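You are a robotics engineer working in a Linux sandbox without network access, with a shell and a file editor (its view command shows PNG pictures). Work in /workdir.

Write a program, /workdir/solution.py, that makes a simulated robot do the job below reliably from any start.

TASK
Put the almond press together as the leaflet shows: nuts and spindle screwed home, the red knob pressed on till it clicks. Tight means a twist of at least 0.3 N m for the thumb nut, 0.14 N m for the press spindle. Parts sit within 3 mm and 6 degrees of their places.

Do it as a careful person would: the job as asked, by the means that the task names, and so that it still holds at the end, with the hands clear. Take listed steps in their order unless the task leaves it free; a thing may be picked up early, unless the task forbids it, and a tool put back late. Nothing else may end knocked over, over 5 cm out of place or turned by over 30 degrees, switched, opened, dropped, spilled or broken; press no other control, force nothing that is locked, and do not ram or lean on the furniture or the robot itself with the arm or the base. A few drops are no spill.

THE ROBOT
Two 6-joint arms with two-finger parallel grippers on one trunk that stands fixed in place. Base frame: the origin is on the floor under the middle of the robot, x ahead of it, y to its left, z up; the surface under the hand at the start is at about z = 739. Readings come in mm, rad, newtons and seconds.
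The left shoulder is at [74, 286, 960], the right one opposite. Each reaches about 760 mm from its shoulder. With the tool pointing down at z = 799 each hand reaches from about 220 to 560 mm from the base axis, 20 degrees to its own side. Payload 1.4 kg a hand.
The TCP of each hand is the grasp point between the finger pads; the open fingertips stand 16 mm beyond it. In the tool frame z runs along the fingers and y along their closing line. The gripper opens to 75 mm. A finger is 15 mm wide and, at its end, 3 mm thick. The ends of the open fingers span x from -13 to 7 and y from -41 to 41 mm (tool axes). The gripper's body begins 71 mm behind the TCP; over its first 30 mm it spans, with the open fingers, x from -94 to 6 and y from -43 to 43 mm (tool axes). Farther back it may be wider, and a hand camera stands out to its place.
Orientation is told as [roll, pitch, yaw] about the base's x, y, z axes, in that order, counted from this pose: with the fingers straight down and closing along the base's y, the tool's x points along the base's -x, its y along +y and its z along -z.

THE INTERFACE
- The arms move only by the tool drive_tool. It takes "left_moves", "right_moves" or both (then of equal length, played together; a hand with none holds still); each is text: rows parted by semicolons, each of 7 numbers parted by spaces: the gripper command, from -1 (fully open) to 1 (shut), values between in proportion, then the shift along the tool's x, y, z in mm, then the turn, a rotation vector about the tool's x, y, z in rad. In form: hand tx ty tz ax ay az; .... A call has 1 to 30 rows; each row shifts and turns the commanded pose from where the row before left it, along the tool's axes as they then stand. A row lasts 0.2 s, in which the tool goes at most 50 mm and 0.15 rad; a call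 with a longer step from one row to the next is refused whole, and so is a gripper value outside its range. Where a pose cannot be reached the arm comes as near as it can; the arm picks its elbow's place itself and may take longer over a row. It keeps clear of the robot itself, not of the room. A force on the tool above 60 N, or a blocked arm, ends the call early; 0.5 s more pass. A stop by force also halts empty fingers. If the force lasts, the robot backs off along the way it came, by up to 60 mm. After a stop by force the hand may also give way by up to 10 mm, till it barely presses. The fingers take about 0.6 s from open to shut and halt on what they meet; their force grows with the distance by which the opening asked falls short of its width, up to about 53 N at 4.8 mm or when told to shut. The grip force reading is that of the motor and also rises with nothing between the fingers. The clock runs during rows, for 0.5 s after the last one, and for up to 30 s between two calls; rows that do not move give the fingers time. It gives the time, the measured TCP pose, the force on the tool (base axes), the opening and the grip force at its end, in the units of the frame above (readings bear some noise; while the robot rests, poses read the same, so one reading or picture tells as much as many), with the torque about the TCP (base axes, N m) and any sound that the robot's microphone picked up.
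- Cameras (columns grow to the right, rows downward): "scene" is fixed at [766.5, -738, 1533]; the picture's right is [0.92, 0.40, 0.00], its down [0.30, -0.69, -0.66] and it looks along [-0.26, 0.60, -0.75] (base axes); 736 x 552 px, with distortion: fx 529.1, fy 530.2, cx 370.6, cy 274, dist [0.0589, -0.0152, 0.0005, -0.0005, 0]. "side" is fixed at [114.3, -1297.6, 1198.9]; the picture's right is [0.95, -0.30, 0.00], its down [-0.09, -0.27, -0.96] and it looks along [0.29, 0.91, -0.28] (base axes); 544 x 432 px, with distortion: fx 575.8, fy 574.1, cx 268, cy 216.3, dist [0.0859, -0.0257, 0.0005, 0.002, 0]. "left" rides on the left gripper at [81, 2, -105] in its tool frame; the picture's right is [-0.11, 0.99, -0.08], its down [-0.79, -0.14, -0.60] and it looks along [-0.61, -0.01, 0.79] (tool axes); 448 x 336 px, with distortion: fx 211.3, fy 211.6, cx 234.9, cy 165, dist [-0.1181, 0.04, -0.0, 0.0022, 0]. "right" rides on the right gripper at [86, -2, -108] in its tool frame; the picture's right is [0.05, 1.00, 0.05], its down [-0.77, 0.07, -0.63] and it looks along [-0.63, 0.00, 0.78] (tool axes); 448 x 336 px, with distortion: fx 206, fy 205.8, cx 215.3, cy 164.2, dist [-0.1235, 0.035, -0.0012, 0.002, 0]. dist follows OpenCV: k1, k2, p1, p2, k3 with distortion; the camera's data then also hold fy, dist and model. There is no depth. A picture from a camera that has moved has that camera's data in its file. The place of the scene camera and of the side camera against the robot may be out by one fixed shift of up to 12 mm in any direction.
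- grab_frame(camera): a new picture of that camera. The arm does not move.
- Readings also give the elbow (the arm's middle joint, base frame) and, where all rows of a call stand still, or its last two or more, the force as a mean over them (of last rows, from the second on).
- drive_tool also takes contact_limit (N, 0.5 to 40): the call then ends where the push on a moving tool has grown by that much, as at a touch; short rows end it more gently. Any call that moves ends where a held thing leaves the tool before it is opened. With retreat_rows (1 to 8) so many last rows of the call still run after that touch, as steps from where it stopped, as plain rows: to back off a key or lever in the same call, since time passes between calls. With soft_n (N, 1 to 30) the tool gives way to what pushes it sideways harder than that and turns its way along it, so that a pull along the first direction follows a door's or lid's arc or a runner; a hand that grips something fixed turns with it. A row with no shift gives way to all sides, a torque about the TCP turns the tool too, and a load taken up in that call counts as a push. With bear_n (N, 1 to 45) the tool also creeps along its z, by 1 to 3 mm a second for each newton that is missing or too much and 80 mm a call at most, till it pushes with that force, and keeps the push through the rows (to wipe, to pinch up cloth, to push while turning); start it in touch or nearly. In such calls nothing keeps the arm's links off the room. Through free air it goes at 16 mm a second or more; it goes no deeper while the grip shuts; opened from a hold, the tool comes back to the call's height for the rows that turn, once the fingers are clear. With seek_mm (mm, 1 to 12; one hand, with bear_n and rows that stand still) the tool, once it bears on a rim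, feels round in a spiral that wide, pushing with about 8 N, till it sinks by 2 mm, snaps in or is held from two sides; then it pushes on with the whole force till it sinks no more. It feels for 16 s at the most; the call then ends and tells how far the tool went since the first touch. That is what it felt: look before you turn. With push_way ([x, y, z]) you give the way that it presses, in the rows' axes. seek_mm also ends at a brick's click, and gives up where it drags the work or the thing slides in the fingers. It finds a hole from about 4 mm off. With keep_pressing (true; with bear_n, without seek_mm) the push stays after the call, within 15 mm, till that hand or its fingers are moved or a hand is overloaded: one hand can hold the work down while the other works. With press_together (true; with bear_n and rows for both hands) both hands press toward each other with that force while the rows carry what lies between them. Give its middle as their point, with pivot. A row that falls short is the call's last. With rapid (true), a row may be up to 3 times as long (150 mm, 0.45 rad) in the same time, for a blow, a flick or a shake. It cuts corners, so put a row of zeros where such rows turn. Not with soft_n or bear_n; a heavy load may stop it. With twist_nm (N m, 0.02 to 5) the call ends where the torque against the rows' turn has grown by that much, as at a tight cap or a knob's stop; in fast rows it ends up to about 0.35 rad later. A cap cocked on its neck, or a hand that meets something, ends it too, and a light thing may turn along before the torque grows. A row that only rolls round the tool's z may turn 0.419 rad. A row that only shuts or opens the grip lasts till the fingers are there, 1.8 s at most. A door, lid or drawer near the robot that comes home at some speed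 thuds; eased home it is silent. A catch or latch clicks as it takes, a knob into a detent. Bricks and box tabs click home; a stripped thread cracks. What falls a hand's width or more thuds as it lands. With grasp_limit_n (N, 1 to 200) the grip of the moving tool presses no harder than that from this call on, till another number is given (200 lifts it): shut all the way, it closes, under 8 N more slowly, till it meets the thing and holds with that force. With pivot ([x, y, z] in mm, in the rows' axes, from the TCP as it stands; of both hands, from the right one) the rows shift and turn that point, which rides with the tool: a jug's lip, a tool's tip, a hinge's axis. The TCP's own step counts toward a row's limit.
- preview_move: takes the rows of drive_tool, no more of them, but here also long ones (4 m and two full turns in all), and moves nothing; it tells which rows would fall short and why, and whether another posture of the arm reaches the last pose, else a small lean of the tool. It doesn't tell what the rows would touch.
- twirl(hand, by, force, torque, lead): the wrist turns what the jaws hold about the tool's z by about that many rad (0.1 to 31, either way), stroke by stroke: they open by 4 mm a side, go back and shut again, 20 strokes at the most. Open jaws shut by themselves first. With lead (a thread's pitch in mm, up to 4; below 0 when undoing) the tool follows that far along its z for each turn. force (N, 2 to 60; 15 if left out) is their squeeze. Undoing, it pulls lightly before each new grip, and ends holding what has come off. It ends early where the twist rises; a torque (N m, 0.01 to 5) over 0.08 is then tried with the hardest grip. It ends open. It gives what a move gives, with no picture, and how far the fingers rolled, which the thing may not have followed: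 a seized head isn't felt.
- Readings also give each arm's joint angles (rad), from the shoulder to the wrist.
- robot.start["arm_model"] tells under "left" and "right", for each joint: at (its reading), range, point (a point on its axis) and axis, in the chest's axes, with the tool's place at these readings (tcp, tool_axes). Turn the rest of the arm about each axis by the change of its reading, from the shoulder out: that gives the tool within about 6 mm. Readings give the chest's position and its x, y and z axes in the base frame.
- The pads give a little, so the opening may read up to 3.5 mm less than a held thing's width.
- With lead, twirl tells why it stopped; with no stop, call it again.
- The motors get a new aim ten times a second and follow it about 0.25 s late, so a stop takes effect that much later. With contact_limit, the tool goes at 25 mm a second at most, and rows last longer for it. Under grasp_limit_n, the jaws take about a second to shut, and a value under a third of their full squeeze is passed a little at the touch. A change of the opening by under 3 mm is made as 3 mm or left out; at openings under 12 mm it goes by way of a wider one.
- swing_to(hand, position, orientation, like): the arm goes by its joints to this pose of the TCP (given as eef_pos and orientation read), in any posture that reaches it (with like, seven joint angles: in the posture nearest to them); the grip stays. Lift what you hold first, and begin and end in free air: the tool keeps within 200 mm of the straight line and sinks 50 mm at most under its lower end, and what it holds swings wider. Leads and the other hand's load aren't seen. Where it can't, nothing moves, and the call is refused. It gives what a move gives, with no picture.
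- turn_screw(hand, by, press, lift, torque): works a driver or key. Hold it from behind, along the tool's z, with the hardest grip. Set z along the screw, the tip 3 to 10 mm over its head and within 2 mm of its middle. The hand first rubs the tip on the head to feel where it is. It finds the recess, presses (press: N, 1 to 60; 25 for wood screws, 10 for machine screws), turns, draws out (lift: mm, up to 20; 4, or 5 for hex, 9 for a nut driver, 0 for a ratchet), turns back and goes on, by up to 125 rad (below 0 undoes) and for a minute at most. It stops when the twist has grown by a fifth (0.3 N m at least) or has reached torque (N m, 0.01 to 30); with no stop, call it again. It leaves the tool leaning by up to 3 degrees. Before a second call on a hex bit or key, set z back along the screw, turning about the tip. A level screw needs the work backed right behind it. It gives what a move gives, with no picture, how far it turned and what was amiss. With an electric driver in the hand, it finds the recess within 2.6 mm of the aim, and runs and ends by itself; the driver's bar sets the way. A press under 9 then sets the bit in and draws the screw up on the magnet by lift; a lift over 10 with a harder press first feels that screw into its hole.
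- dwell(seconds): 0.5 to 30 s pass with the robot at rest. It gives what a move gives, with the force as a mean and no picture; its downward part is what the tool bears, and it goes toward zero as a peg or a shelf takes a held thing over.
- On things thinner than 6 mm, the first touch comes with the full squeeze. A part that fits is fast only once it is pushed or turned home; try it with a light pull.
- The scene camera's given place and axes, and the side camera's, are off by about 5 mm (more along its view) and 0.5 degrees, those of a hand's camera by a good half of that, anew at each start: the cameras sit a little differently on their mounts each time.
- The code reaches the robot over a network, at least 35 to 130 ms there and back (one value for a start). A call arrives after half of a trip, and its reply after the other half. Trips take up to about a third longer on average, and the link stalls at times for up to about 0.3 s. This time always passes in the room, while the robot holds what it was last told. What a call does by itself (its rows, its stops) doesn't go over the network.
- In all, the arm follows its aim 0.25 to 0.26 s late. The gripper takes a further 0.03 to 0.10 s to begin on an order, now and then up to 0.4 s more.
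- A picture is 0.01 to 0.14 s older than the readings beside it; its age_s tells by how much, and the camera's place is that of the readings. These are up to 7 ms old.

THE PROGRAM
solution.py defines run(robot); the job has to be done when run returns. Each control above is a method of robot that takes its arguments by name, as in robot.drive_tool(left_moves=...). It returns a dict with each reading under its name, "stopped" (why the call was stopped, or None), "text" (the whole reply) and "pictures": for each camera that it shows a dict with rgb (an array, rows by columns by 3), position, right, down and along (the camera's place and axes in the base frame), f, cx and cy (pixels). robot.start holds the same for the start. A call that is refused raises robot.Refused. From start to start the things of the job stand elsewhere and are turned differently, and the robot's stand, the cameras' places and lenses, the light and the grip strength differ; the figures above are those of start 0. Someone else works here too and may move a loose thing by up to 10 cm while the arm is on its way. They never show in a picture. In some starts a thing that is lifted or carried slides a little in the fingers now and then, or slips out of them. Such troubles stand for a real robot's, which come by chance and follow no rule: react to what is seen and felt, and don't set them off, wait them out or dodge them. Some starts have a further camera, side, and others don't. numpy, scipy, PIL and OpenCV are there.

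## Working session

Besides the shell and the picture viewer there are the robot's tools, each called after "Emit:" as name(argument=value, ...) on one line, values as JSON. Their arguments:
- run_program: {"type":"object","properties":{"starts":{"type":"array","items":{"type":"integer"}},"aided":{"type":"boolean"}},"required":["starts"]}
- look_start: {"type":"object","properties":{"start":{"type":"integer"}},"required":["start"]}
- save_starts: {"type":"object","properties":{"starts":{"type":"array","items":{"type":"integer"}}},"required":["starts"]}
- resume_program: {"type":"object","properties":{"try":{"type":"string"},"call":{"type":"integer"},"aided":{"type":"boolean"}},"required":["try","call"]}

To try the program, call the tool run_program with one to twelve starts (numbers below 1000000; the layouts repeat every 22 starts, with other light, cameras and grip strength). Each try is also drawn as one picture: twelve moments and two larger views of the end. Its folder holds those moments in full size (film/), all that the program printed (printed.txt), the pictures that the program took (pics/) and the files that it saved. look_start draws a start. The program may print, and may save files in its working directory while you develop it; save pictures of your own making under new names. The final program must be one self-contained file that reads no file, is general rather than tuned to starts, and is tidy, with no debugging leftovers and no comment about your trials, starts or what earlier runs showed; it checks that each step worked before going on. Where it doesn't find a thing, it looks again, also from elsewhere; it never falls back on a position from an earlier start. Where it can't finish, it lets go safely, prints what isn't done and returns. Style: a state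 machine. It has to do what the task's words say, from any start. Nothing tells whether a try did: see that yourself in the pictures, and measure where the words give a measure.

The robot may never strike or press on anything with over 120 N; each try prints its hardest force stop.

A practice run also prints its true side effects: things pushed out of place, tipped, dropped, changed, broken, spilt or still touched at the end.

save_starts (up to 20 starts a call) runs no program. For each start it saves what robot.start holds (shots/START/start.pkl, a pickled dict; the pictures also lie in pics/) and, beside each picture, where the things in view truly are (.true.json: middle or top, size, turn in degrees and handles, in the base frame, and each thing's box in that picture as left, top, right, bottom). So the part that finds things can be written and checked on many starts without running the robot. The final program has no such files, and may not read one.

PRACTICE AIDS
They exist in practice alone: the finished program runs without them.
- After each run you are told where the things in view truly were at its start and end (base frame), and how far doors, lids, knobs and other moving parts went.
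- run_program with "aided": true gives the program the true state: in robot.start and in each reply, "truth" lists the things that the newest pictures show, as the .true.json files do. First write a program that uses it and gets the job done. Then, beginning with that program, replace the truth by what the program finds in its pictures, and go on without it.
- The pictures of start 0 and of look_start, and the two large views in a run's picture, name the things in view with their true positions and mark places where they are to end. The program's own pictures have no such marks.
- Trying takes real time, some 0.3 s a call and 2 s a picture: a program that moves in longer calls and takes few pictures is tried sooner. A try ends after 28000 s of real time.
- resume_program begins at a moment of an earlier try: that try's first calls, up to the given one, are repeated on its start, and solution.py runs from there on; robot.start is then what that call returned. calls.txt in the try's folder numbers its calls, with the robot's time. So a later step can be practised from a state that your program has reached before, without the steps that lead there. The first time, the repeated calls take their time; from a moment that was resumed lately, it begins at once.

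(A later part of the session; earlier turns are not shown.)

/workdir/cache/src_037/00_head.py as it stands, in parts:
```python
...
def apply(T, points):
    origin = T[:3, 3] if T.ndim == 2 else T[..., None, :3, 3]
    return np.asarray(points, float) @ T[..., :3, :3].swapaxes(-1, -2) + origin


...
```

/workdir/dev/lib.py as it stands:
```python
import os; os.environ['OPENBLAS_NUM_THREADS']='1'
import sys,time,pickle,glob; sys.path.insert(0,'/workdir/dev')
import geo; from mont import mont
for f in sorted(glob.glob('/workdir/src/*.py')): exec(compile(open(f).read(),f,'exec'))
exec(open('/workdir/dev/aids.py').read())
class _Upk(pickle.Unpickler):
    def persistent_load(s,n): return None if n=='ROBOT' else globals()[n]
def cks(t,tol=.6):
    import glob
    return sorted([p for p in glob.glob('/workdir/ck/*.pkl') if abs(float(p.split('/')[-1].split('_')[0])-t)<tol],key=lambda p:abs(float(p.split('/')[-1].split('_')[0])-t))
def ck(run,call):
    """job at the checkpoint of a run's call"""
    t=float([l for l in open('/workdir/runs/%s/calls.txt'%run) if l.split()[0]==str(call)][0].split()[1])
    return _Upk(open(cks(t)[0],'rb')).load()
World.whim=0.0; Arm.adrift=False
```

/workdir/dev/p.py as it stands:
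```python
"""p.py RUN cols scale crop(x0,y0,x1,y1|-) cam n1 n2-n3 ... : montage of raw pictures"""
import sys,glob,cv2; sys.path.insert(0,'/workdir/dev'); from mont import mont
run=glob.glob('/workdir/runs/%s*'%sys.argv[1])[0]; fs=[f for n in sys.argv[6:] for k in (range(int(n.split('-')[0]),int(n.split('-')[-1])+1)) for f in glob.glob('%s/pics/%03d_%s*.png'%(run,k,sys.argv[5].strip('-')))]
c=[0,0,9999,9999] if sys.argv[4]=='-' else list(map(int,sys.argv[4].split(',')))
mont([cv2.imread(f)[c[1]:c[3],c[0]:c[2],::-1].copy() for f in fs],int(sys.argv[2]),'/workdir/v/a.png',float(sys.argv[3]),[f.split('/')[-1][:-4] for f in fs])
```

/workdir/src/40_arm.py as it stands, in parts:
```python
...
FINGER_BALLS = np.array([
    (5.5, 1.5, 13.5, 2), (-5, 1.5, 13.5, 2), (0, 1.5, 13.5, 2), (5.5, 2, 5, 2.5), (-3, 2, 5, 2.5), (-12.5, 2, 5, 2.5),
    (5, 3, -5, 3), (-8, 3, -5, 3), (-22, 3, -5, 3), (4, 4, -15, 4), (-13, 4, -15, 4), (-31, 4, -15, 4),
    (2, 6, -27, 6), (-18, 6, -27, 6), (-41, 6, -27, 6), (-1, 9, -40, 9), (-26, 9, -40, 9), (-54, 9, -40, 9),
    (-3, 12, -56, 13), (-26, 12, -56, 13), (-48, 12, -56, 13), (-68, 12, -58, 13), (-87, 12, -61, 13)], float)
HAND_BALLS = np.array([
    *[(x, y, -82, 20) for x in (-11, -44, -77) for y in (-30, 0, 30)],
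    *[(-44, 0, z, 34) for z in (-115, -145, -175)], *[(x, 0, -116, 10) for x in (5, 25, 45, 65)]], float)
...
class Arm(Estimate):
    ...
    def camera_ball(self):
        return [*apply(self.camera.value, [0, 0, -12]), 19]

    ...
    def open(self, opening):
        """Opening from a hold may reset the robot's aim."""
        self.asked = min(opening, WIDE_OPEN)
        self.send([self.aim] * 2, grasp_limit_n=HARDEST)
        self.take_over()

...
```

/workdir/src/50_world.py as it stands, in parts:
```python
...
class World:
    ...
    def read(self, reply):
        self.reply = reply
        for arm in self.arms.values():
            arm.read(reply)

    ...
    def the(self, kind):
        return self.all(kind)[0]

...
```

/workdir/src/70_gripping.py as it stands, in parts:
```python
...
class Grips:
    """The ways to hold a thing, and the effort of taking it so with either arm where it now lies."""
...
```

```bash
cd /workdir; awk '$1>=760' runs/050_start171/calls.txt | cut -c1-110 | awk '{printf "%s | ", $0} NR%3==0{print ""}' | head -80
```

```text
760 1243.5 s drive_tool | 761 1243.6 s grab_frame | 762 1245.5 s drive_tool | 
763 1247.9 s drive_tool | 764 1249.3 s drive_tool | 765 1251.5 s drive_tool | 
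766 1251.6 s grab_frame | 767 1258.6 s drive_tool | 768 1259.4 s drive_tool | 
769 1259.5 s grab_frame | 770 1260.5 s swing_to | 771 1267.2 s drive_tool | 
772 1268.8 s drive_tool | 773 1268.9 s grab_frame | 774 1269.1 s grab_frame | 
775 1269.3 s grab_frame | 776 1270.3 s swing_to | 777 1272.3 s drive_tool | 
778 1274.2 s drive_tool | 779 1274.3 s grab_frame | 780 1274.5 s grab_frame | 
781 1274.8 s grab_frame | 782 1276.9 s drive_tool | 783 1278.9 s drive_tool | 
784 1281.0 s drive_tool | 785 1283.0 s drive_tool | 786 1285.0 s drive_tool | 
787 1287.8 s drive_tool | 788 1289.7 s drive_tool | 789 1289.8 s grab_frame | 
790 1290.0 s grab_frame | 791 1290.3 s grab_frame | 792 1292.2 s drive_tool | 
793 1293.4 s drive_tool | 794 1294.3 s swing_to | 795 1296.7 s drive_tool | 
796 1296.8 s grab_frame | 797 1297.0 s grab_frame | 798 1297.3 s grab_frame | 
799 1297.6 s grab_frame | 800 1298.7 s swing_to | 801 1305.3 s drive_tool | 
802 1306.8 s drive_tool | 803 1307.7 s swing_to | 804 1314.3 s drive_tool | 
805 1316.2 s drive_tool | 806 1316.3 s grab_frame | 807 1318.2 s drive_tool | 
808 1321.4 s drive_tool | 809 1322.8 s drive_tool | 810 1326.1 s drive_tool | 
811 1326.2 s grab_frame | 812 1333.1 s drive_tool | 813 1334.9 s drive_tool | 
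814 1335.0 s grab_frame | 815 1335.9 s swing_to | 816 1342.2 s drive_tool | 
817 1342.3 s grab_frame | 818 1342.5 s grab_frame | 819 1342.7 s grab_frame | 
820 1343.7 s swing_to | 821 1345.9 s drive_tool | 822 1346.0 s grab_frame | 
823 1346.2 s grab_frame | 824 1346.4 s grab_frame | 825 1349.6 s drive_tool | 
826 1356.2 s drive_tool | 827 1358.7 s drive_tool | 828 1359.9 s drive_tool | 
829 1360.8 s swing_to | 830 1363.8 s drive_tool | 831 1363.9 s grab_frame | 
832 1364.1 s grab_frame | 833 1364.4 s grab_frame | 834 1364.6 s grab_frame | 
835 1365.7 s swing_to | 836 1371.8 s drive_tool | 837 1372.7 s swing_to | 
838 1379.3 s drive_tool | 839 1384.0 s drive_tool | 840 1384.1 s grab_frame | 
841 1386.0 s drive_tool | 842 1389.4 s drive_tool | 843 1391.2 s drive_tool | 
844 1392.7 s drive_tool | 845 1395.9 s drive_tool | 846 1396.0 s grab_frame | 
847 1402.5 s drive_tool | 848 1402.6 s grab_frame | 849 1403.6 s swing_to | 
850 1409.6 s drive_tool | 851 1409.7 s grab_frame | 852 1410.1 s grab_frame | 
853 1410.3 s grab_frame | 854 1411.3 s swing_to | 855 1413.6 s drive_tool | 
856 1413.7 s grab_frame | 857 1413.8 s grab_frame | 858 1414.1 s grab_frame | 
859 1416.2 s drive_tool | 860 1418.3 s drive_tool | 861 1421.5 s drive_tool | 
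862 1428.2 s drive_tool | 863 1430.6 s drive_tool | 864 1431.8 s drive_tool | 
865 1432.7 s swing_to | 866 1435.7 s drive_tool | 867 1435.8 s grab_frame | 
868 1436.0 s grab_frame | 869 1436.3 s grab_frame | 870 1436.5 s grab_frame | 
871 1438.2 s swing_to | 872 1444.1 s drive_tool | 873 1445.3 s swing_to | 
874 1451.9 s drive_tool | 875 1455.7 s drive_tool | 876 1455.9 s grab_frame | 
877 1457.5 s drive_tool | 878 1460.0 s drive_tool | 879 1462.0 s drive_tool | 
880 1463.8 s drive_tool | 881 1466.1 s drive_tool | 882 1472.8 s drive_tool | 
883 1473.8 s drive_tool | 884 1476.3 s drive_tool | 885 1483.0 s drive_tool | 
886 1486.0 s drive_tool | 887 1486.1 s grab_frame | 888 1492.8 s drive_tool | 
889 1493.6 s drive_tool | 890 1493.7 s grab_frame | 891 1497.6 s drive_tool | 
892 1497.7 s grab_frame | 893 1505.2 s drive_tool | 894 1505.4 s grab_frame | 
895 1507.2 s drive_tool | 896 1509.7 s drive_tool | 897 1511.7 s drive_tool | 
898 1513.5 s drive_tool | 899 1515.0 s drive_tool | 900 1517.4 s drive_tool | 
901 1518.2 s swing_to | 902 1521.1 s drive_tool | 903 1521.9 s swing_to | 
904 1522.9 s swing_to | 905 1523.8 s swing_to | 906 1524.7 s swing_to | 
907 1525.5 s swing_to | 908 1526.4 s swing_to | 909 1529.1 s drive_tool | 
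910 1529.9 s swing_to | 911 1530.8 s swing_to | 912 1531.7 s swing_to | 
913 1532.6 s swing_to | 914 1533.5 s swing_to | 915 1534.3 s swing_to | 
916 1535.2 s swing_to | 917 1536.1 s swing_to | 918 1536.9 s swing_to | 
919 1537.8 s swing_to | 920 1538.7 s swing_to | 921 1539.6 s swing_to | 
922 1540.5 s swing_to | 923 1541.3 s swing_to | 924 1542.2 s swing_to | 
925 1543.1 s swing_to | 926 1543.9 s swing_to | 927 1544.8 s swing_to | 
928 1547.5 s drive_tool | 929 1548.3 s swing_to | 930 1549.3 s swing_to | 
931 1550.1 s swing_to | 932 1551.0 s swing_to | 933 1551.8 s swing_to | 
934 1552.8 s swing_to | 935 1553.6 s swing_to | 936 1554.5 s swing_to | 
937 1555.3 s swing_to | 938 1556.2 s swing_to | 939 1557.1 s swing_to | 
940 1558.0 s swing_to | 941 1558.8 s swing_to | 942 1559.7 s swing_to | 
943 1560.5 s swing_to | 944 1561.4 s swing_to | 945 1562.3 s swing_to | 
946 1563.2 s swing_to | 947 1564.0 s swing_to | 948 1564.9 s swing_to | 
949 1565.8 s swing_to | 950 1566.7 s swing_to | 951 1567.5 s swing_to | 
952 1568.4 s swing_to | 953 1569.2 s swing_to | 954 1570.1 s swing_to | 
955 1570.9 s swing_to | 956 1571.8 s swing_to | 957 1572.7 s swing_to | 
958 1573.6 s swing_to | 959 1574.4 s swing_to | 960 1575.3 s swing_to | 
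961 1576.2 s swing_to | 962 1577.0 s swing_to | 963 1577.9 s swing_to | 
964 1578.8 s swing_to | 965 1579.7 s swing_to | 966 1580.5 s swing_to | 
967 1581.4 s swing_to | 968 1582.2 s swing_to | 969 1583.1 s swing_to | 
970 1584.0 s swing_to | 971 1584.9 s swing_to | 972 1585.7 s swing_to | 
973 1592.4 s drive_tool | 974 1594.2 s drive_tool | 
```

View /workdir/runs/050_start171/film.png

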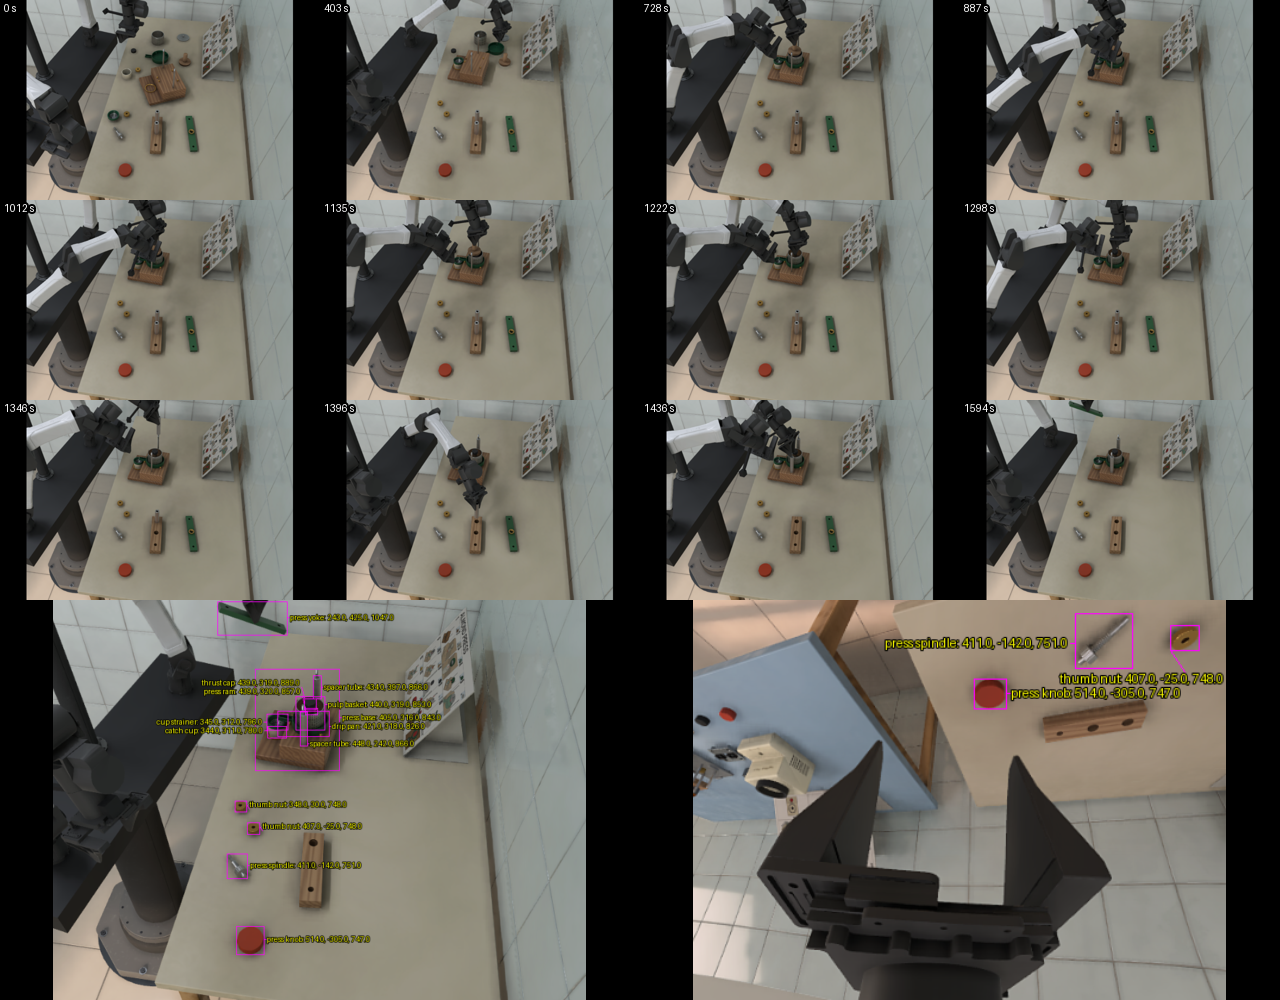

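```bash
cd /workdir; python3 dev/p.py 050_start171 3 1 - - 875-974; cat src/40_arm.py
```

```text
# ---------------------------------------------------------------- the arms

class Trouble(Exception):
    """A step did not go as planned."""


class Slip(Trouble):
    """The jaws have lost their hold."""


WIDE_OPEN, HARDEST = 75.0, 200.0
ROW_TIME = 0.2
STIFFNESS = np.array([80.0, 80.0, 80.0, 10.0, 10.0, 10.0])  # N m per rad
FRICTION = np.array([7, 6, 4, 20, 18, 16]) * 1e-3  # rad by which a moving joint trails its aim
FRICTION_PER_NM = np.array([0, 2.7, 2.7, 12, 12, 0]) * 1e-3

# How an arm truly stands against its readings: rows of six numbers, with their spreads.
MOUNT, OFFSET, FLEX, PLAY, SLACK = range(5)
ARM_ERRORS = np.array([[0, 0, -3, 0, -0.014, 0], [0] * 6, [0, 0, 0, 0.012, 0.012, 0],
                       [0.003, 0, 0, 0.001, 0.003, 0.002], [0] * 6])
ARM_SIGMAS = np.array([[10, 3, 4, 0.004, 0.006, 0], [0.01, 0.01, 0.01, 0.04, 0.03, 0.04],
                       [0, 0.001, 0.001, 0.008, 0.008, 0], [0.001, 0, 0, 0.001, 0.001, 0.001],
                       [0.002, 0.002, 0.003, 0.004, 0.003, 0.003]])

# Balls (x, y, z, radius) that cover a finger, y counted outward from its pad, and the rest of the hand.
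FINGER_BALLS = np.array([
    (5.5, 1.5, 13.5, 2), (-5, 1.5, 13.5, 2), (0, 1.5, 13.5, 2), (5.5, 2, 5, 2.5), (-3, 2, 5, 2.5), (-12.5, 2, 5, 2.5),
    (5, 3, -5, 3), (-8, 3, -5, 3), (-22, 3, -5, 3), (4, 4, -15, 4), (-13, 4, -15, 4), (-31, 4, -15, 4),
    (2, 6, -27, 6), (-18, 6, -27, 6), (-41, 6, -27, 6), (-1, 9, -40, 9), (-26, 9, -40, 9), (-54, 9, -40, 9),
    (-3, 12, -56, 13), (-26, 12, -56, 13), (-48, 12, -56, 13), (-68, 12, -58, 13), (-87, 12, -61, 13)], float)
HAND_BALLS = np.array([
    *[(x, y, -82, 20) for x in (-11, -44, -77) for y in (-30, 0, 30)],
    *[(-44, 0, z, 34) for z in (-115, -145, -175)], *[(x, 0, -116, 10) for x in (5, 25, 45, 65)]], float)


def eased(count):
    """Shares of a way, one for each row, that set out and arrive gently."""
    return (1 - np.cos(PI * np.arange(1, count + 1) / count)) / 2


def senses_along(start, path):
    """Which way each joint has to be pulled: before it sets out, and then at each point of the path."""
    senses = np.zeros((len(path) + 1, 6))
    for row, goal in zip(senses[1:], path):
        moves = abs(goal - start) > 7e-4
        row[:] = np.sign(goal - start) * moves
        start = np.where(moves, goal, start)
    for rows in (senses[::-1], senses):
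        for before, row in zip(rows, rows[1:]):
            row[:] = np.where(row == 0, before, row)
    return senses


class Arm(Estimate):
    """One arm. Its methods speak of true poses and joint angles, and allow for the joints' friction."""

    def __init__(self, world, side, reply):
        super().__init__(world.belief, ARM_ERRORS, ARM_SIGMAS.ravel())
        self.world, self.side = world, side
        self.motor = self.angles_in(reply)
        self.lash = np.zeros(6)
        self.extra_lag = np.zeros((2, 6))
        self.aim, self.adrift = None, False
        self.asked, self.opening = WIDE_OPEN, reply[f"{side}_opening"]
        self.held, self.slipped = None, False
        self.load, self.push = 0.0, np.zeros(6)
        self.lens = Picture(side, reply["pictures"][side])
        bracket = inv(forward(side, self.motor)[0]) @ self.lens.told
        self.camera = Frame(world.belief, self, bracket, [3, 3, 3, 0.005, 0.005, 0.005])

    # ---- where it is

    def angles_in(self, reply):
        q = np.array(reply[f"{self.side}_joint angles"], float)[[0, 1, 3, 4, 5, 6]] - [0, 0, 0, 0, PI / 2, 0]
        if self.side == "left":
            q[[0, 4, 5]] *= -1
        axes = Rotation.from_euler("xyz", reply[f"{self.side}_orientation"]).as_matrix() @ FINGERS_DOWN
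        weights = np.repeat([0.007, 1.3], 3)
        J = weights[:, None] * jacobian(self.side, q)
        miss = weights * gap(forward(self.side, q)[0], pose(axes, reply[f"{self.side}_eef_pos"]))
        return q + np.linalg.solve(J.T @ J + np.eye(6), J.T @ miss)

    def read(self, reply):
        motor = self.angles_in(reply)
        moved, self.motor = motor - self.motor, motor
        self.lash = np.clip(self.lash + moved / 0.003, -1, 1)
        keep = np.ones((5, 6))
        keep[SLACK] = math.exp(-norm(moved) / 0.5)
        self.value = self.value * keep
        self.loosen((ARM_SIGMAS * np.sqrt(1 - keep ** 2)).ravel(), keep.ravel())
        self.opening = reply[f"{self.side}_opening"]

    def correct(self, error):
        self.value = self.value + error.reshape(5, 6)

    def bias(self, q):
        return self.value[OFFSET] + self.value[FLEX] * own_weight(self.side, q) + self.value[SLACK]

    @property
    def q(self):
        return self.motor + self.bias(self.motor) - self.value[PLAY] * self.lash

    @property
    def mount(self):
        return nudge(pose(p=SHOULDER[self.side]), self.value[MOUNT]) @ pose(p=-SHOULDER[self.side])

    @property
    def T(self):
        return self.tool_at(self.q)

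    def tool_at(self, q):
        return self.mount @ forward(self.side, q)[0]

    def solve(self, T):
        """Joint angles for tool poses; nan where they are out of reach."""
        q = inverse(self.side, inv(self.mount) @ T)
        motor = q - self.value[OFFSET]
        return np.where(((motor > JOINT_LOW) & (motor < JOINT_HIGH)).all(-1, keepdims=True), q, np.nan)

    def twists(self):
        _, points, axes = forward(self.side, self.q)
        joints = turn_twists(apply(self.mount, points), axes)
        return self.link(np.hstack([pose_twists(np.eye(3), SHOULDER[self.side]), joints,
                                    joints * own_weight(self.side, self.motor), -joints * self.lash, joints]))

    def bodies(self, q=None):
        """The two fingers, then the rest of the arm, as they stand or at other joint angles."""
        T, points, axes = forward(self.side, self.q if q is None else q)
        T, (_, shoulder, elbow, wrist, knuckle, _) = self.mount @ T, apply(self.mount, points)
        crook = elbow + 58 * np.cross(unit(wrist - elbow), axes[2])
        limbs = ((knuckle, knuckle - 88 * axes[4], 32), (wrist - 35 * axes[3], wrist + 35 * axes[3], 34),
                 (crook, wrist, 30), (elbow - 45 * axes[2], elbow + 45 * axes[2], 45), (shoulder, elbow, 34))
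        return [*(Body(FINGERS[s], T @ shift(y=s * self.opening / 2)) for s in (-1, 1)), Body(PALM, T),
                Body(HAND_CAMERA, T @ self.camera.value), *(limb(*ends) for ends in limbs)]

    def camera_ball(self):
        return [*apply(self.camera.value, [0, 0, -12]), 19]

    def balls(self, q, opening):
        """Middles (n, m, 3) and radii (m) of balls that cover the arm at joint angles (n, 6) and one or n openings."""
        T, points, axes = forward(self.side, q)
        hand = np.vstack([FINGER_BALLS * [1, -1, 1, 1], FINGER_BALLS, HAND_BALLS, self.camera_ball()])
        parting = np.outer(np.repeat([-0.5, 0.5, 0], [len(FINGER_BALLS)] * 2 + [len(HAND_BALLS) + 1]), [0, 1, 0])
        _, shoulder, elbow, wrist, knuckle, _ = points.swapaxes(0, 1)
        crook = elbow + 58 * np.cross(unit(wrist - elbow), axes[:, 2])
        limbs = [knuckle - 58 * axes[:, 4], *np.linspace(wrist, crook, 7), *np.linspace(elbow, shoulder, 7)[:4]]
        middles = np.concatenate([apply(T, hand[:, :3] + np.multiply.outer(opening, parting)), np.stack(limbs, 1)], 1)
        return apply(self.mount, middles), np.concatenate([hand[:, 3], np.full(len(limbs), 44.0)])

    # ---- moving it

    def give(self, q, wrench):
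        """How far the aims have to lead for the TCP to exert a force (N) and a torque (N m)."""
        return jacobian(self.side, q).T @ (np.repeat([1e-3, 1.0], 3) * wrench) / STIFFNESS

    def lead(self, q, sense):
        """How far the aims have to lead for the joints to move in these senses."""
        band = FRICTION + FRICTION_PER_NM * abs(own_weight(self.side, q))
        learnt = (self.extra_lag[0] * (1 - sense) + self.extra_lag[1] * (1 + sense)) / 2
        return sense * band + learnt + self.give(q, np.array([0, 0, self.load, 0, 0, 0]))

    def take_over(self):
        """Sets the aim, which rows only shift, to where the arm stands. Close to the robot's body that has to wait."""
        T = forward(self.side, np.clip(self.motor, JOINT_LOW, JOINT_HIGH))[0]
        self.aim, self.push, self.adrift, self.world.mover = inverse(self.side, T), np.zeros(6), True, self
        orientation = Rotation.from_matrix(T[:3, :3] @ FINGERS_DOWN).as_euler("xyz")
        with contextlib.suppress(Trouble):
            self.world.call("swing_to", hand=self.side, position=T[:3, 3].tolist(), orientation=orientation.tolist())
            self.adrift = False

    def rows(self, aims):
        """Each row's text and the aim at its end."""
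        last, before = self.aim, forward(self.side, self.aim)[0]
        for aim in aims:
            whole = gap(before, forward(self.side, aim)[0])
            for q in np.linspace(last, aim, 2 + int(max(norm(whole[:3]) / 45, norm(whole[3:]) / 0.135)))[1:]:
                after = forward(self.side, q)[0]
                numbers = [1 - 2 * self.asked / WIDE_OPEN, *gap(np.eye(4), inv(before) @ after)]
                yield " ".join(f"{number:.6f}" for number in numbers), q
                before = after
            last = aim

    def send(self, aims, **options):
        rows = list(self.rows(np.clip(aims, JOINT_LOW - 0.015, JOINT_HIGH + 0.015)))
        for first in range(0, len(rows), 30):
            texts, ends = zip(*rows[first:first + 30])
            reply = self.world.call("drive_tool", **{f"{self.side}_moves": "; ".join(texts)}, **options)
            self.aim = ends[-1]
            if reply["stopped"] or ("out of reach" in reply["text"] and not options):
                why = reply["stopped"] or "out of reach"
                self.slipped = "left the tool" in why
                self.take_over()
                raise (Slip if self.slipped else Trouble)(f"the {self.side} arm stopped: {why}")

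    def follow(self, path, settle=2, wrench=None, touching=False):
        """Moves through joint angles, one a row, and builds up `wrench` along the way."""
        if self.world.mover is not self:  # what the other arm did may have reset this one's aim
            self.take_over()
        play = self.value[PLAY]
        links = np.vstack([self.motor - play * self.lash, path - self.bias(path - self.value[OFFSET])])
        senses = senses_along(links[0], links[1:])
        motors = links + play * np.where(senses == 0, self.lash, senses)
        aims = [motor + self.lead(motor, sense) for motor, sense in zip(motors, senses)]
        pushes = np.linspace(self.push, np.zeros(6) if wrench is None else wrench, len(aims))
        aims, self.push = [aim + self.give(aim, push) for aim, push in zip(aims, pushes)], pushes[-1]
        before = self.motor
        self.send(aims + aims[-1:] * settle)
        turned = np.where(senses[-1] > 0, links[-1] - links.min(0), links.max(0) - links[-1]) > 0.008
        self.lash = np.where(turned & (senses[0] != senses[-1]), senses[-1], self.lash)
        if self.adrift:
            self.take_over()
        elif wrench is None and not touching:
            self.learn(motors[-1] - self.motor, senses[-1], turned | ((self.motor - before) * senses[-1] > 0.0015))

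    def learn(self, short, sense, moved):
        """Notes by how much the joints fell short; one that has not budged needs a little more yet."""
        if abs(short).max() > 0.07:
            self.take_over()
            raise Trouble(f"the {self.side} arm is held back")
        change = np.where(moved, 0.7 * short, sense * 0.0025)
        self.extra_lag = np.clip(self.extra_lag + change * [sense < 0, sense > 0], -0.03, 0.03)

    def line(self, T, speed):
        """Joint angles along the straight way to T, at about `speed` mm/s."""
        start = self.T
        way = gap(start, T)
        count = max(2, math.ceil(max(norm(way[:3]), 200 * norm(way[3:])) / (speed * ROW_TIME)))
        return self.through([nudge(start, share * way) for share in eased(count)])

    def through(self, poses):
        path = self.solve(np.array(poses))
        if np.isnan(path[-1]).any():
            raise Trouble(f"the {self.side} arm does not reach there")
        return path[~np.isnan(path[:, 0])]

    def move(self, T, speed=60.0, within=None):
        """Goes straight to T, and mends what is left till the TCP is `within` so many mm."""
        self.follow(self.line(T, speed), settle=3 if within else 1)
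        for _ in range(4 if within else 0):
            left = gap(self.T, T)
            if norm(left[:3]) < within and norm(left[3:]) < 0.012 * within:
                break
            self.follow(self.line(T, 15.0), settle=3)

    def pinpoint(self, T, spot):
        """Joint angles that put a spot of the tool's frame where it lies at the tool pose T.

        The turret and the elbow, which move in jerks, stay as they are.
        """
        q, free, asked = self.q, [1, 3, 4, 5], [0, 1, 2, 5]
        for _ in range(3):
            now = self.tool_at(q) @ pose(p=spot)
            _, points, axes = forward(self.side, q)
            J = turn_twists(apply(self.mount, points) - now[:3, 3], axes)[asked][:, free] * [[1], [1], [1], [80]]
            miss = gap(now, T @ pose(p=spot))[asked] * [1, 1, 1, 80]
            q[free] += np.linalg.solve(J.T @ J + 200 * np.eye(4), J.T @ miss)
        return q

    def turn_joints(self, goal, rows, **options):
        self.follow(np.linspace(self.q, goal, rows + 1)[1:], **options)

    def reach(self, points):
        """Level distance from the shoulder."""
        return norm(np.asarray(points)[..., :2] - self.mount[:2, 3] - SHOULDER[self.side] @ self.mount[:2, :3].T)

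    def shut(self, squeeze):
        self.asked, self.slipped = 0.0, False
        self.send([self.aim] * 3, grasp_limit_n=squeeze)

    def open(self, opening):
        """Opening from a hold may reset the robot's aim."""
        self.asked = min(opening, WIDE_OPEN)
        self.send([self.aim] * 2, grasp_limit_n=HARDEST)
        self.take_over()

    def relax(self):
        """Takes all push off the joints."""
        self.push = np.zeros(6)
        self.send(np.linspace(self.aim, self.motor + self.lead(self.motor, np.zeros(6)), 5)[1:])


def limb(a, b, radius):
    along = unit(b - a)
    return Body([Round(FINGER, radius, 0, norm(b - a))], pose(swing(UP, along), a))
```

View /workdir/v/a.png

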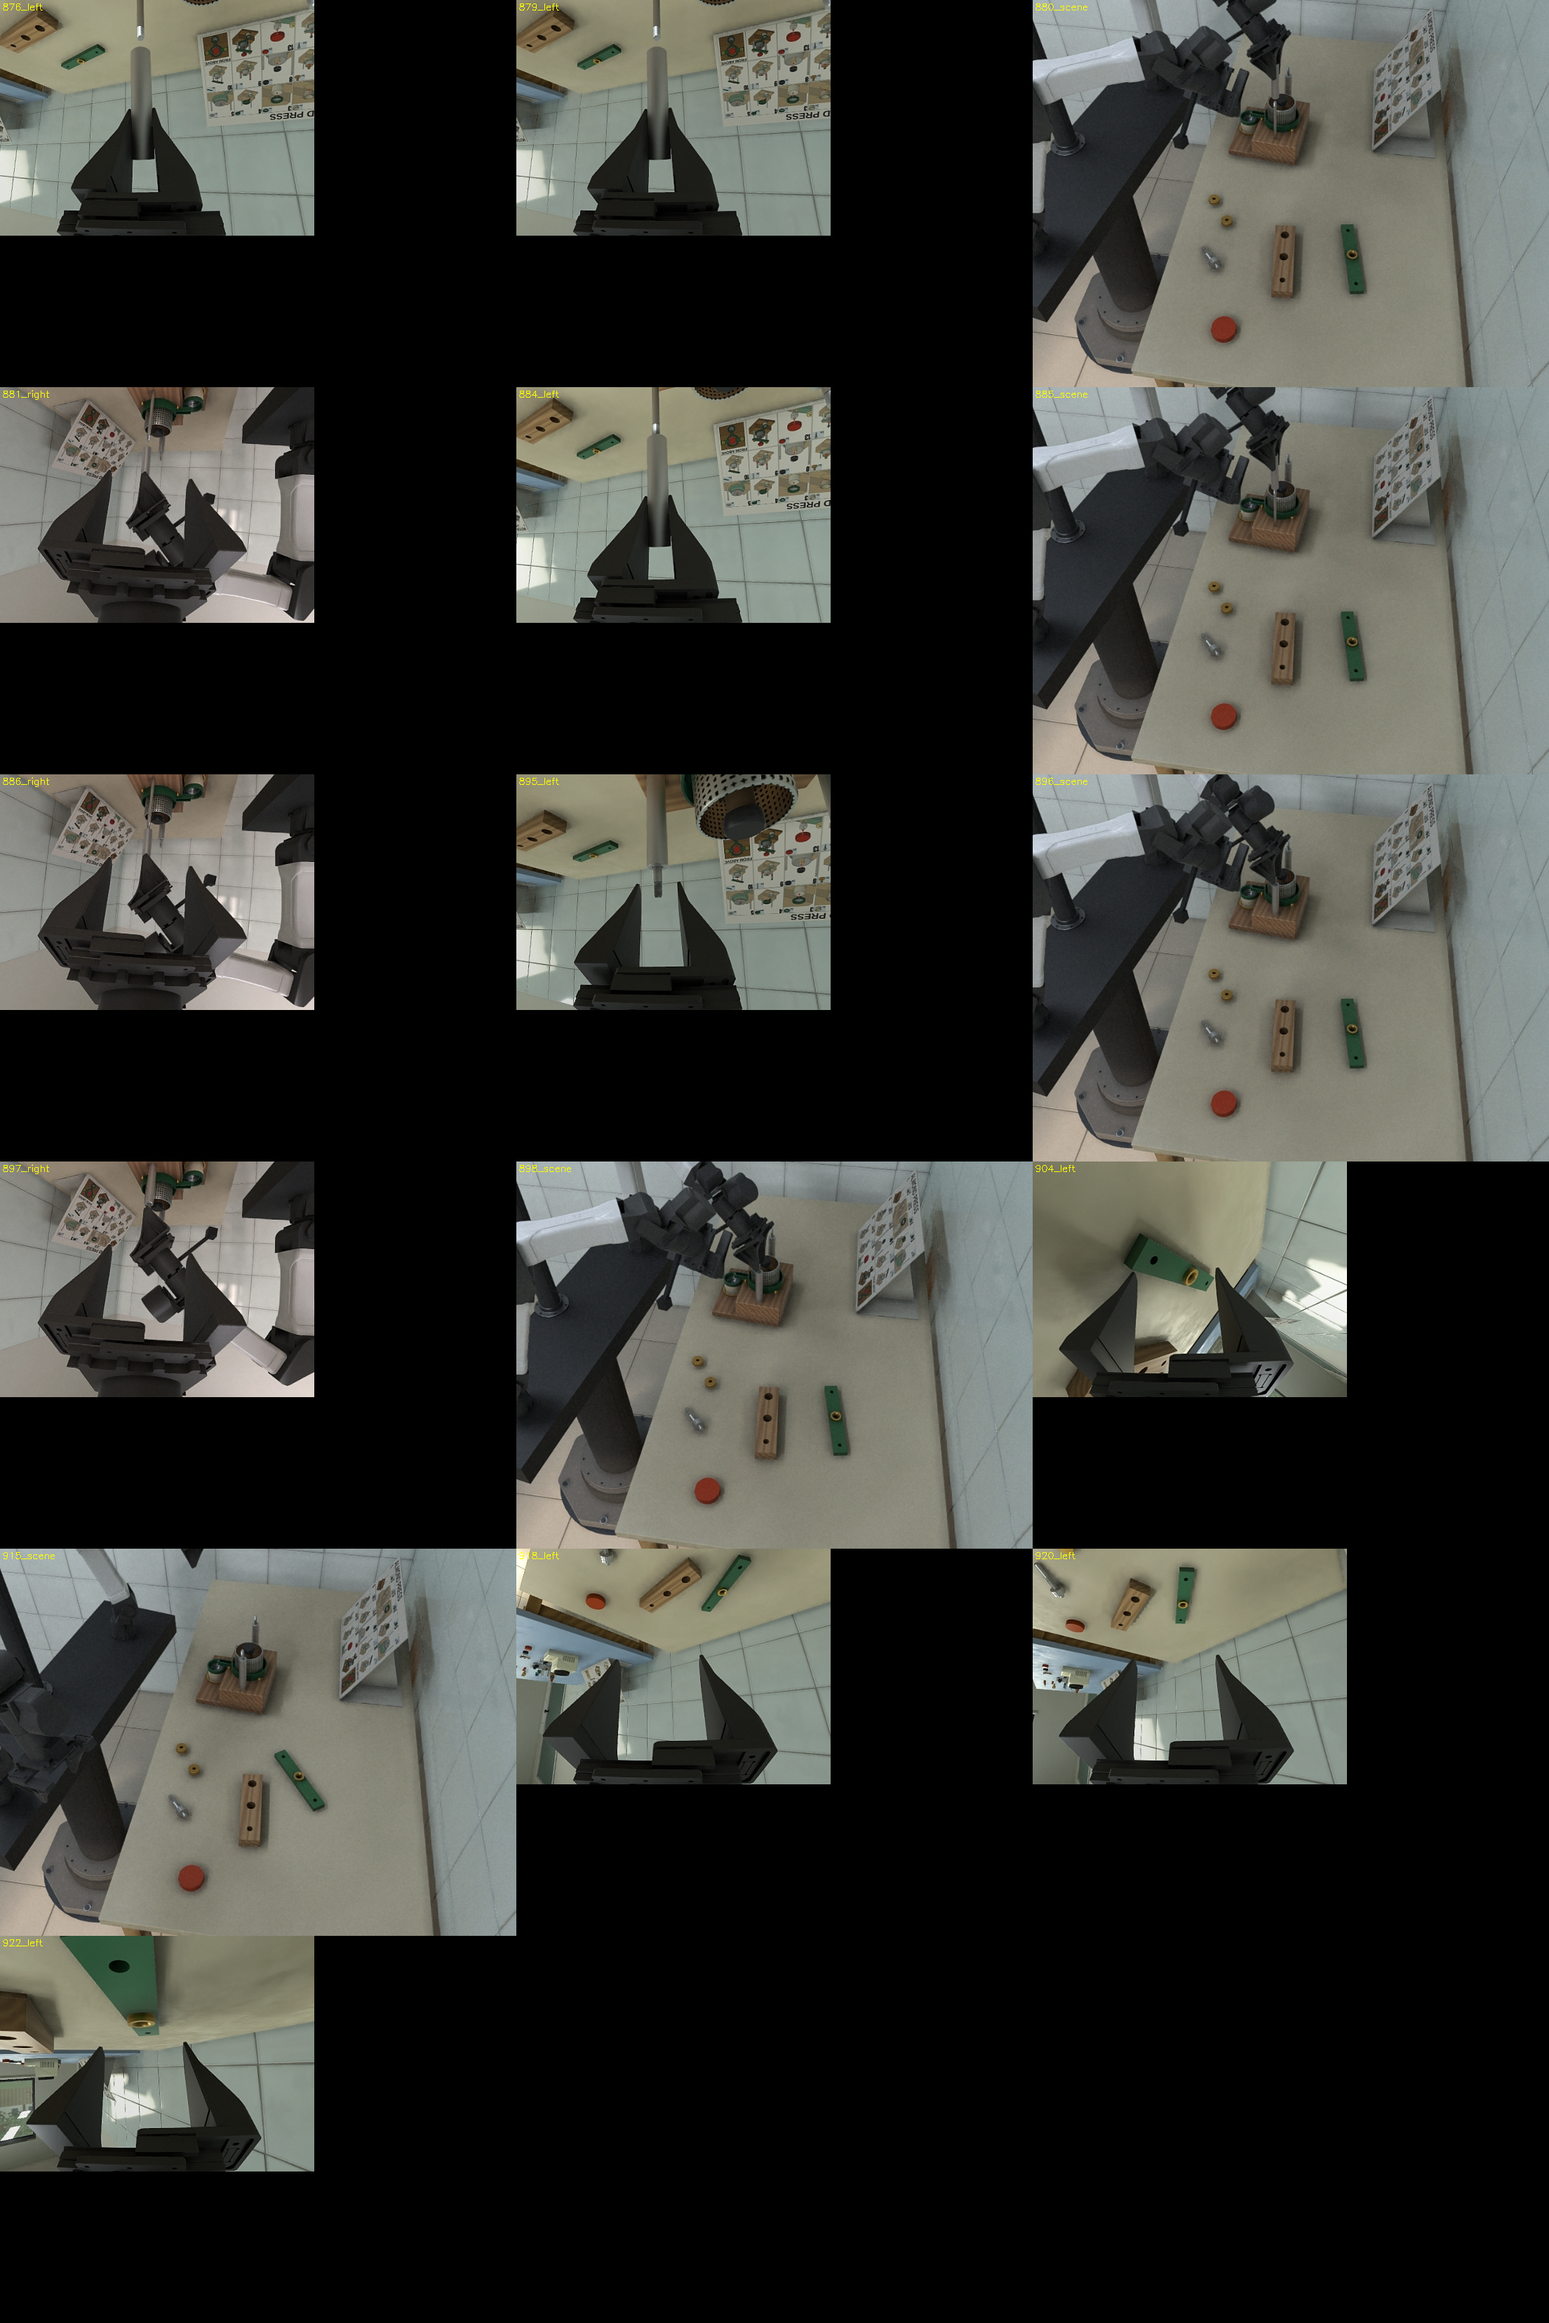

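```bash
cd /workdir; cat src/55_routes.py; grep -n "==.*yoke" runs/035_start127/dev.log
```

```text
# ---------------------------------------------------------------- getting about

class Space:
    """What one arm has to keep clear of, now or (`alone`) once the other has made way."""

    def __init__(self, arm, but=(), extra=(), alone=False):
        world, other = arm.world, arm.world.other(arm)
        self.arm, self.level = arm, world.level
        things = [thing.body() for thing in world.known() if thing not in but and thing is not arm.held]
        if not world.the("base").found:  # it may stand anywhere about its last place
            things.append(Body([Round(WOOD, 220, 0, 220)], world.the("base").T))
        self.berths = {**dict.fromkeys([*things, *world.walls, *extra], 0), STAND: 12,
                       **dict.fromkeys(other.bodies(parked(other) if alone else None), 25)}

    def gaps(self, middles, radii, table=True):
        """For each set of balls, its least distance to anything, up to 40 mm."""
        gaps = np.minimum(middles[..., 2] - table * self.level, radii + 40)
        for body, berth in self.berths.items():
            near = norm(middles - body.middle) < body.extent + berth + gaps
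            if near.any():
                gaps[near] = np.minimum(gaps[near], body.distance(middles[near]) - berth)
        return (gaps - radii).min(-1)

    def clearance(self, path, opening=None):
        """The same for the arm, with what it holds, at each of some joint angles."""
        arm = self.arm
        gaps = self.gaps(*arm.balls(path, arm.opening if opening is None else opening))
        if arm.held:
            cargo = arm.held.body(arm.held.value).skin()
            gaps = np.minimum(gaps, self.gaps(apply(arm.tool_at(path), cargo), np.zeros(len(cargo))))
        return gaps


def roomy(arm, q):
    """Whether joint angles leave some room to their limits."""
    motor = q - arm.value[OFFSET]
    return ((motor > JOINT_LOW + [0.06, 0.06, 0.14, 0.06, 0.06, 0.08]) & (motor < JOINT_HIGH - 0.06)).all(-1)


def tucked(bearing_out, roll=0.0):
    """Joint angles with the hand drawn in, high above everything on the table."""
    return np.array([bearing_out, -0.3, 1.78, 1.3, 0.0, roll])


def raised(q, by):
    return np.clip(q + by * np.array([0, -1, 0.35, 0.65, 0, 0]), JOINT_LOW + 0.05, JOINT_HIGH - 0.05)


def paced(side, corners):
    """A path through joint angles, one point for each row, and how far (mm) the hand has come at each."""
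    fine = np.vstack([np.linspace(a, b, 12) for a, b in zip(corners, corners[1:])])
    T, points, _ = forward(side, fine)
    turning = norm(np.diff(T[:, :3, :3], axis=0).reshape(-1, 9)) / math.sqrt(2)
    steps = np.max([norm(np.diff(T[:, :3, 3], axis=0)), norm(np.diff(points[:, 3], axis=0)), 250 * turning,
                    250 * abs(np.diff(fine, axis=0)).max(1)], axis=0)
    lengths = np.concatenate([[0], np.cumsum(steps)])
    come = lengths[-1] * eased(3 + int(lengths[-1] / 21))
    return np.column_stack([np.interp(come, lengths, joint) for joint in fine.T]), come


def route(arm, goal, margin=25.0):
    """The shortest path found to some joint angles that keeps clear, or None."""
    space, start, rng = Space(arm), arm.q, arm.world.rng

    def ways_out(q):
        lifts = [[raised(q, by)] for by in (0.12, 0.25, 0.45, 0.7)]
        return [[], *lifts, *(lift + [tucked(q[0], q[5])] for lift in [[], lifts[1]])]

    ways = [[start, *out, *back[::-1], goal] for out in ways_out(start) for back in ways_out(goal)]
    ways.sort(key=lambda way: norm(np.diff(way, axis=0) * [2, 2, 1.5, 1, 1, 0.3]).sum())
    for _ in range(80):
        corners = [raised(q + rng.normal(0, 0.2, 6), rng.uniform(0, 0.7)) for q in (start, goal)]
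        ways.append([start, *corners, goal])
    first, last = space.clearance(np.array([start, goal]))
    best, least_lack = None, 12.0
    for way in ways:
        path, come = paced(arm.side, way)
        gaps = space.clearance(path)
        lack = (np.minimum(margin, np.minimum(first + 0.2 * come, last + 0.2 * (come[-1] - come))) - gaps).max()
        if lack < least_lack and gaps.min() > min(first - 1, last - 1, 6):
            best, least_lack = path, lack
            if lack < 2:
                break
    return best


def travel(arm, goal):
    if abs(goal - arm.q).max() > 0.015:
        path = route(arm, goal)
        if path is None:
            raise Trouble(f"no clear way for the {arm.side} arm")
        arm.follow(path)


def parked(arm, outward=0.6):
    """Joint angles with the hand drawn in, and the arm turned `outward` as far as the walls let it."""
    goals = np.array([tucked(angle * np.sign(SHOULDER[arm.side][1])) for angle in np.linspace(-0.2, outward, 5)])
    middles, radii = arm.balls(goals, WIDE_OPEN)
    free = [all((wall.distance(balls) > radii + 70).all() for wall in arm.world.walls) for balls in middles]
    return goals[max(sum(free) - 1, 0)]


def tuck(arm, outward=0.6):
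    goal = parked(arm, outward)
    if abs(goal - arm.q).max() > 0.08:
        travel(arm, goal)


def make_way(arm):
    """Gets the other arm out of this one's way, if need be after this one has got out of the other's."""
    try:
        tuck(arm.world.other(arm))
    except Trouble:
        tuck(arm)
        tuck(arm.world.other(arm))
347: 428   852 == pull yoke (ck 424) cpu 79
359: 445   905 == make_room yoke (ck 444) cpu 81
361: 445   905 == choose yoke (ck 444) cpu 81
362: 445   905 == take yoke (ck 444) cpu 81
367: 453   930 == fit yoke (ck 453) cpu 81
381: 477   972 == check yoke (ck 477) cpu 83
384: 480   972 == tick_off yoke (ck 477) cpu 84
```

```bash
cd /workdir; sed -n 359,368p runs/035_start127/dev.log | cut -c1-200; cat > /tmp/t.py <<'E'
exec(open('/workdir/dev/lib.py').read())
job,n,tr=ck('035_start127',444); w=job.world
for t in w.things: t.hunches=[]
arm=w.arms['left']
for kind in ('yoke','nut','knob'):
  y=w.the(kind); g=Grips(w,y)
  for T,ga in zip(g.poses,g.gapes):
    hand=np.vstack([FINGER_BALLS+[0,ga/2,0,0],HAND_BALLS,arm.camera_ball()]); P=apply(T,hand[:,:3]); f=(P[:,2]-hand[:,3]); f[hand[:,3]<=9]=99
    print(kind,'tilt %.0f floor %.1f ball %s'%(np.degrees(np.arccos(-T[2,2])),f.min(),hand[f.argmin()].round()))
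E
python3 /tmp/t.py; cat runs/050_start171/pics/922_left.json | tr -d ' \n' | cut -c1-400
```

```text
 445   905 == make_room yoke (ck 444) cpu 81
 445   905 < choose_site (array([393.3, 271.5]), [])
 445   905 == choose yoke (ck 444) cpu 81
 445   905 == take yoke (ck 444) cpu 81
 449   922  < track ('yoke', 0.87)
 449   922 < still_there (True, 'yoke at [646.  -3. 740.] lean 0.0 | relerr [ 0.5 -1.3 -0.6] tilt 0 yaw -49.0/130', 'size 1.037 level 740.1')
 451   926  < move [ 0.  -0.7 -1.1 -0.2 -0.  -0. ]
 452   928 < grasp left miss [ 0.4 -0.7 -0.2] open 31.6 tilt 46 q [-0.4  1.4  0.6  0.4  0.3  0.3] F [-3.9  2.6  4.3] M [-0.04, 0.16, -0.07]
 453   930 == fit yoke (ck 453) cpu 81
 454   930  < track ('base', 0.89)
yoke tilt 25 floor 24.6 ball [-87.  35. -61.  13.]
yoke tilt 12 floor 47.1 ball [-87.  35. -61.  13.]
yoke tilt 0 floor 60.3 ball [ -3.  35. -56.  13.]
yoke tilt 10 floor 61.2 ball [ -3.  35. -56.  13.]
yoke tilt 20 floor 59.9 ball [ -3.  35. -56.  13.]
yoke tilt 28 floor 57.4 ball [ -3.  35. -56.  13.]
yoke tilt 35 floor 46.1 ball [  82.    9. -113.   19.]
yoke tilt 41 floor 31.8 ball [  82.    9. -113.   19.]
yoke tilt 46 floor 19.4 ball [  82.    9. -113.   19.]
yoke tilt 50 floor 9.3 ball [  82.    9. -113.   19.]
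yoke tilt 55 floor -3.5 ball [  82.    9. -113.   19.]
yoke tilt 62 floor -21.5 ball [  82.    9. -113.   19.]
yoke tilt 70 floor -42.0 ball [  82.    9. -113.   19.]
yoke tilt 25 floor 24.6 ball [-87.  35. -61.  13.]
yoke tilt 12 floor 47.1 ball [-87.  35. -61.  13.]
yoke tilt 0 floor 60.3 ball [ -3.  35. -56.  13.]
yoke tilt 10 floor 61.2 ball [ -3.  35. -56.  13.]
yoke tilt 20 floor 59.9 ball [ -3.  35. -56.  13.]
yoke tilt 28 floor 57.4 ball [ -3.  35. -56.  13.]
yoke tilt 35 floor 46.1 ball [  82.    9. -113.   19.]
yoke tilt 41 floor 31.8 ball [  82.    9. -113.   19.]
yoke tilt 46 floor 19.4 ball [  82.    9. -113.   19.]
yoke tilt 50 floor 9.3 ball [  82.    9. -113.   19.]
yoke tilt 55 floor -3.5 ball [  82.    9. -113.   19.]
yoke tilt 62 floor -21.5 ball [  82.    9. -113.   19.]
yoke tilt 70 floor -42.0 ball [  82.    9. -113.   19.]
nut tilt 25 floor 26.1 ball [-87.  34. -61.  13.]
nut tilt 12 floor 48.6 ball [-87.  34. -61.  13.]
nut tilt 0 floor 61.8 ball [ -3.  34. -56.  13.]
nut tilt 10 floor 62.7 ball [ -3.  34. -56.  13.]
nut tilt 20 floor 61.5 ball [ -3.  34. -56.  13.]
nut tilt 28 floor 58.9 ball [ -3.  34. -56.  13.]
nut tilt 35 floor 47.7 ball [  82.    9. -113.   19.]
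nut tilt 41 floor 33.3 ball [  82.    9. -113.   19.]
nut tilt 46 floor 21.0 ball [  82.    9. -113.   19.]
nut tilt 50 floor 10.9 ball [  82.    9. -113.   19.]
nut tilt 55 floor -1.9 ball [  82.    9. -113.   19.]
nut tilt 62 floor -20.0 ball [  82.    9. -113.   19.]
nut tilt 70 floor -40.5 ball [  82.    9. -113.   19.]
knob tilt 25 floor 25.1 ball [-87.  48. -61.  13.]
knob tilt 12 floor 47.6 ball [-87.  48. -61.  13.]
knob tilt 0 floor 60.8 ball [ -3.  48. -56.  13.]
knob tilt 10 floor 61.7 ball [ -3.  48. -56.  13.]
knob tilt 20 floor 60.4 ball [ -3.  48. -56.  13.]
knob tilt 28 floor 57.9 ball [ -3.  48. -56.  13.]
knob tilt 35 floor 46.7 ball [  82.    9. -113.   19.]
knob tilt 41 floor 32.3 ball [  82.    9. -113.   19.]
knob tilt 46 floor 19.9 ball [  82.    9. -113.   19.]
knob tilt 50 floor 9.8 ball [  82.    9. -113.   19.]
knob tilt 55 floor -3.0 ball [  82.    9. -113.   19.]
knob tilt 62 floor -21.0 ball [  82.    9. -113.   19.]
knob tilt 70 floor -41.5 ball [  82.    9. -113.   19.]
{"position":[576.6,143.3,797.6],"right":[0.7429,0.6694,0.0037],"down":[0.0545,-0.0659,0.9964],"along":[0.6672,-0.7399,-0.0854],"f":223.0,"cx":210.6,"cy":164.3,"fy":223.2,"dist":[-0.0791,0.0196,0.0003,0.0018,0],"model":"radial","age_s":0.101}
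```

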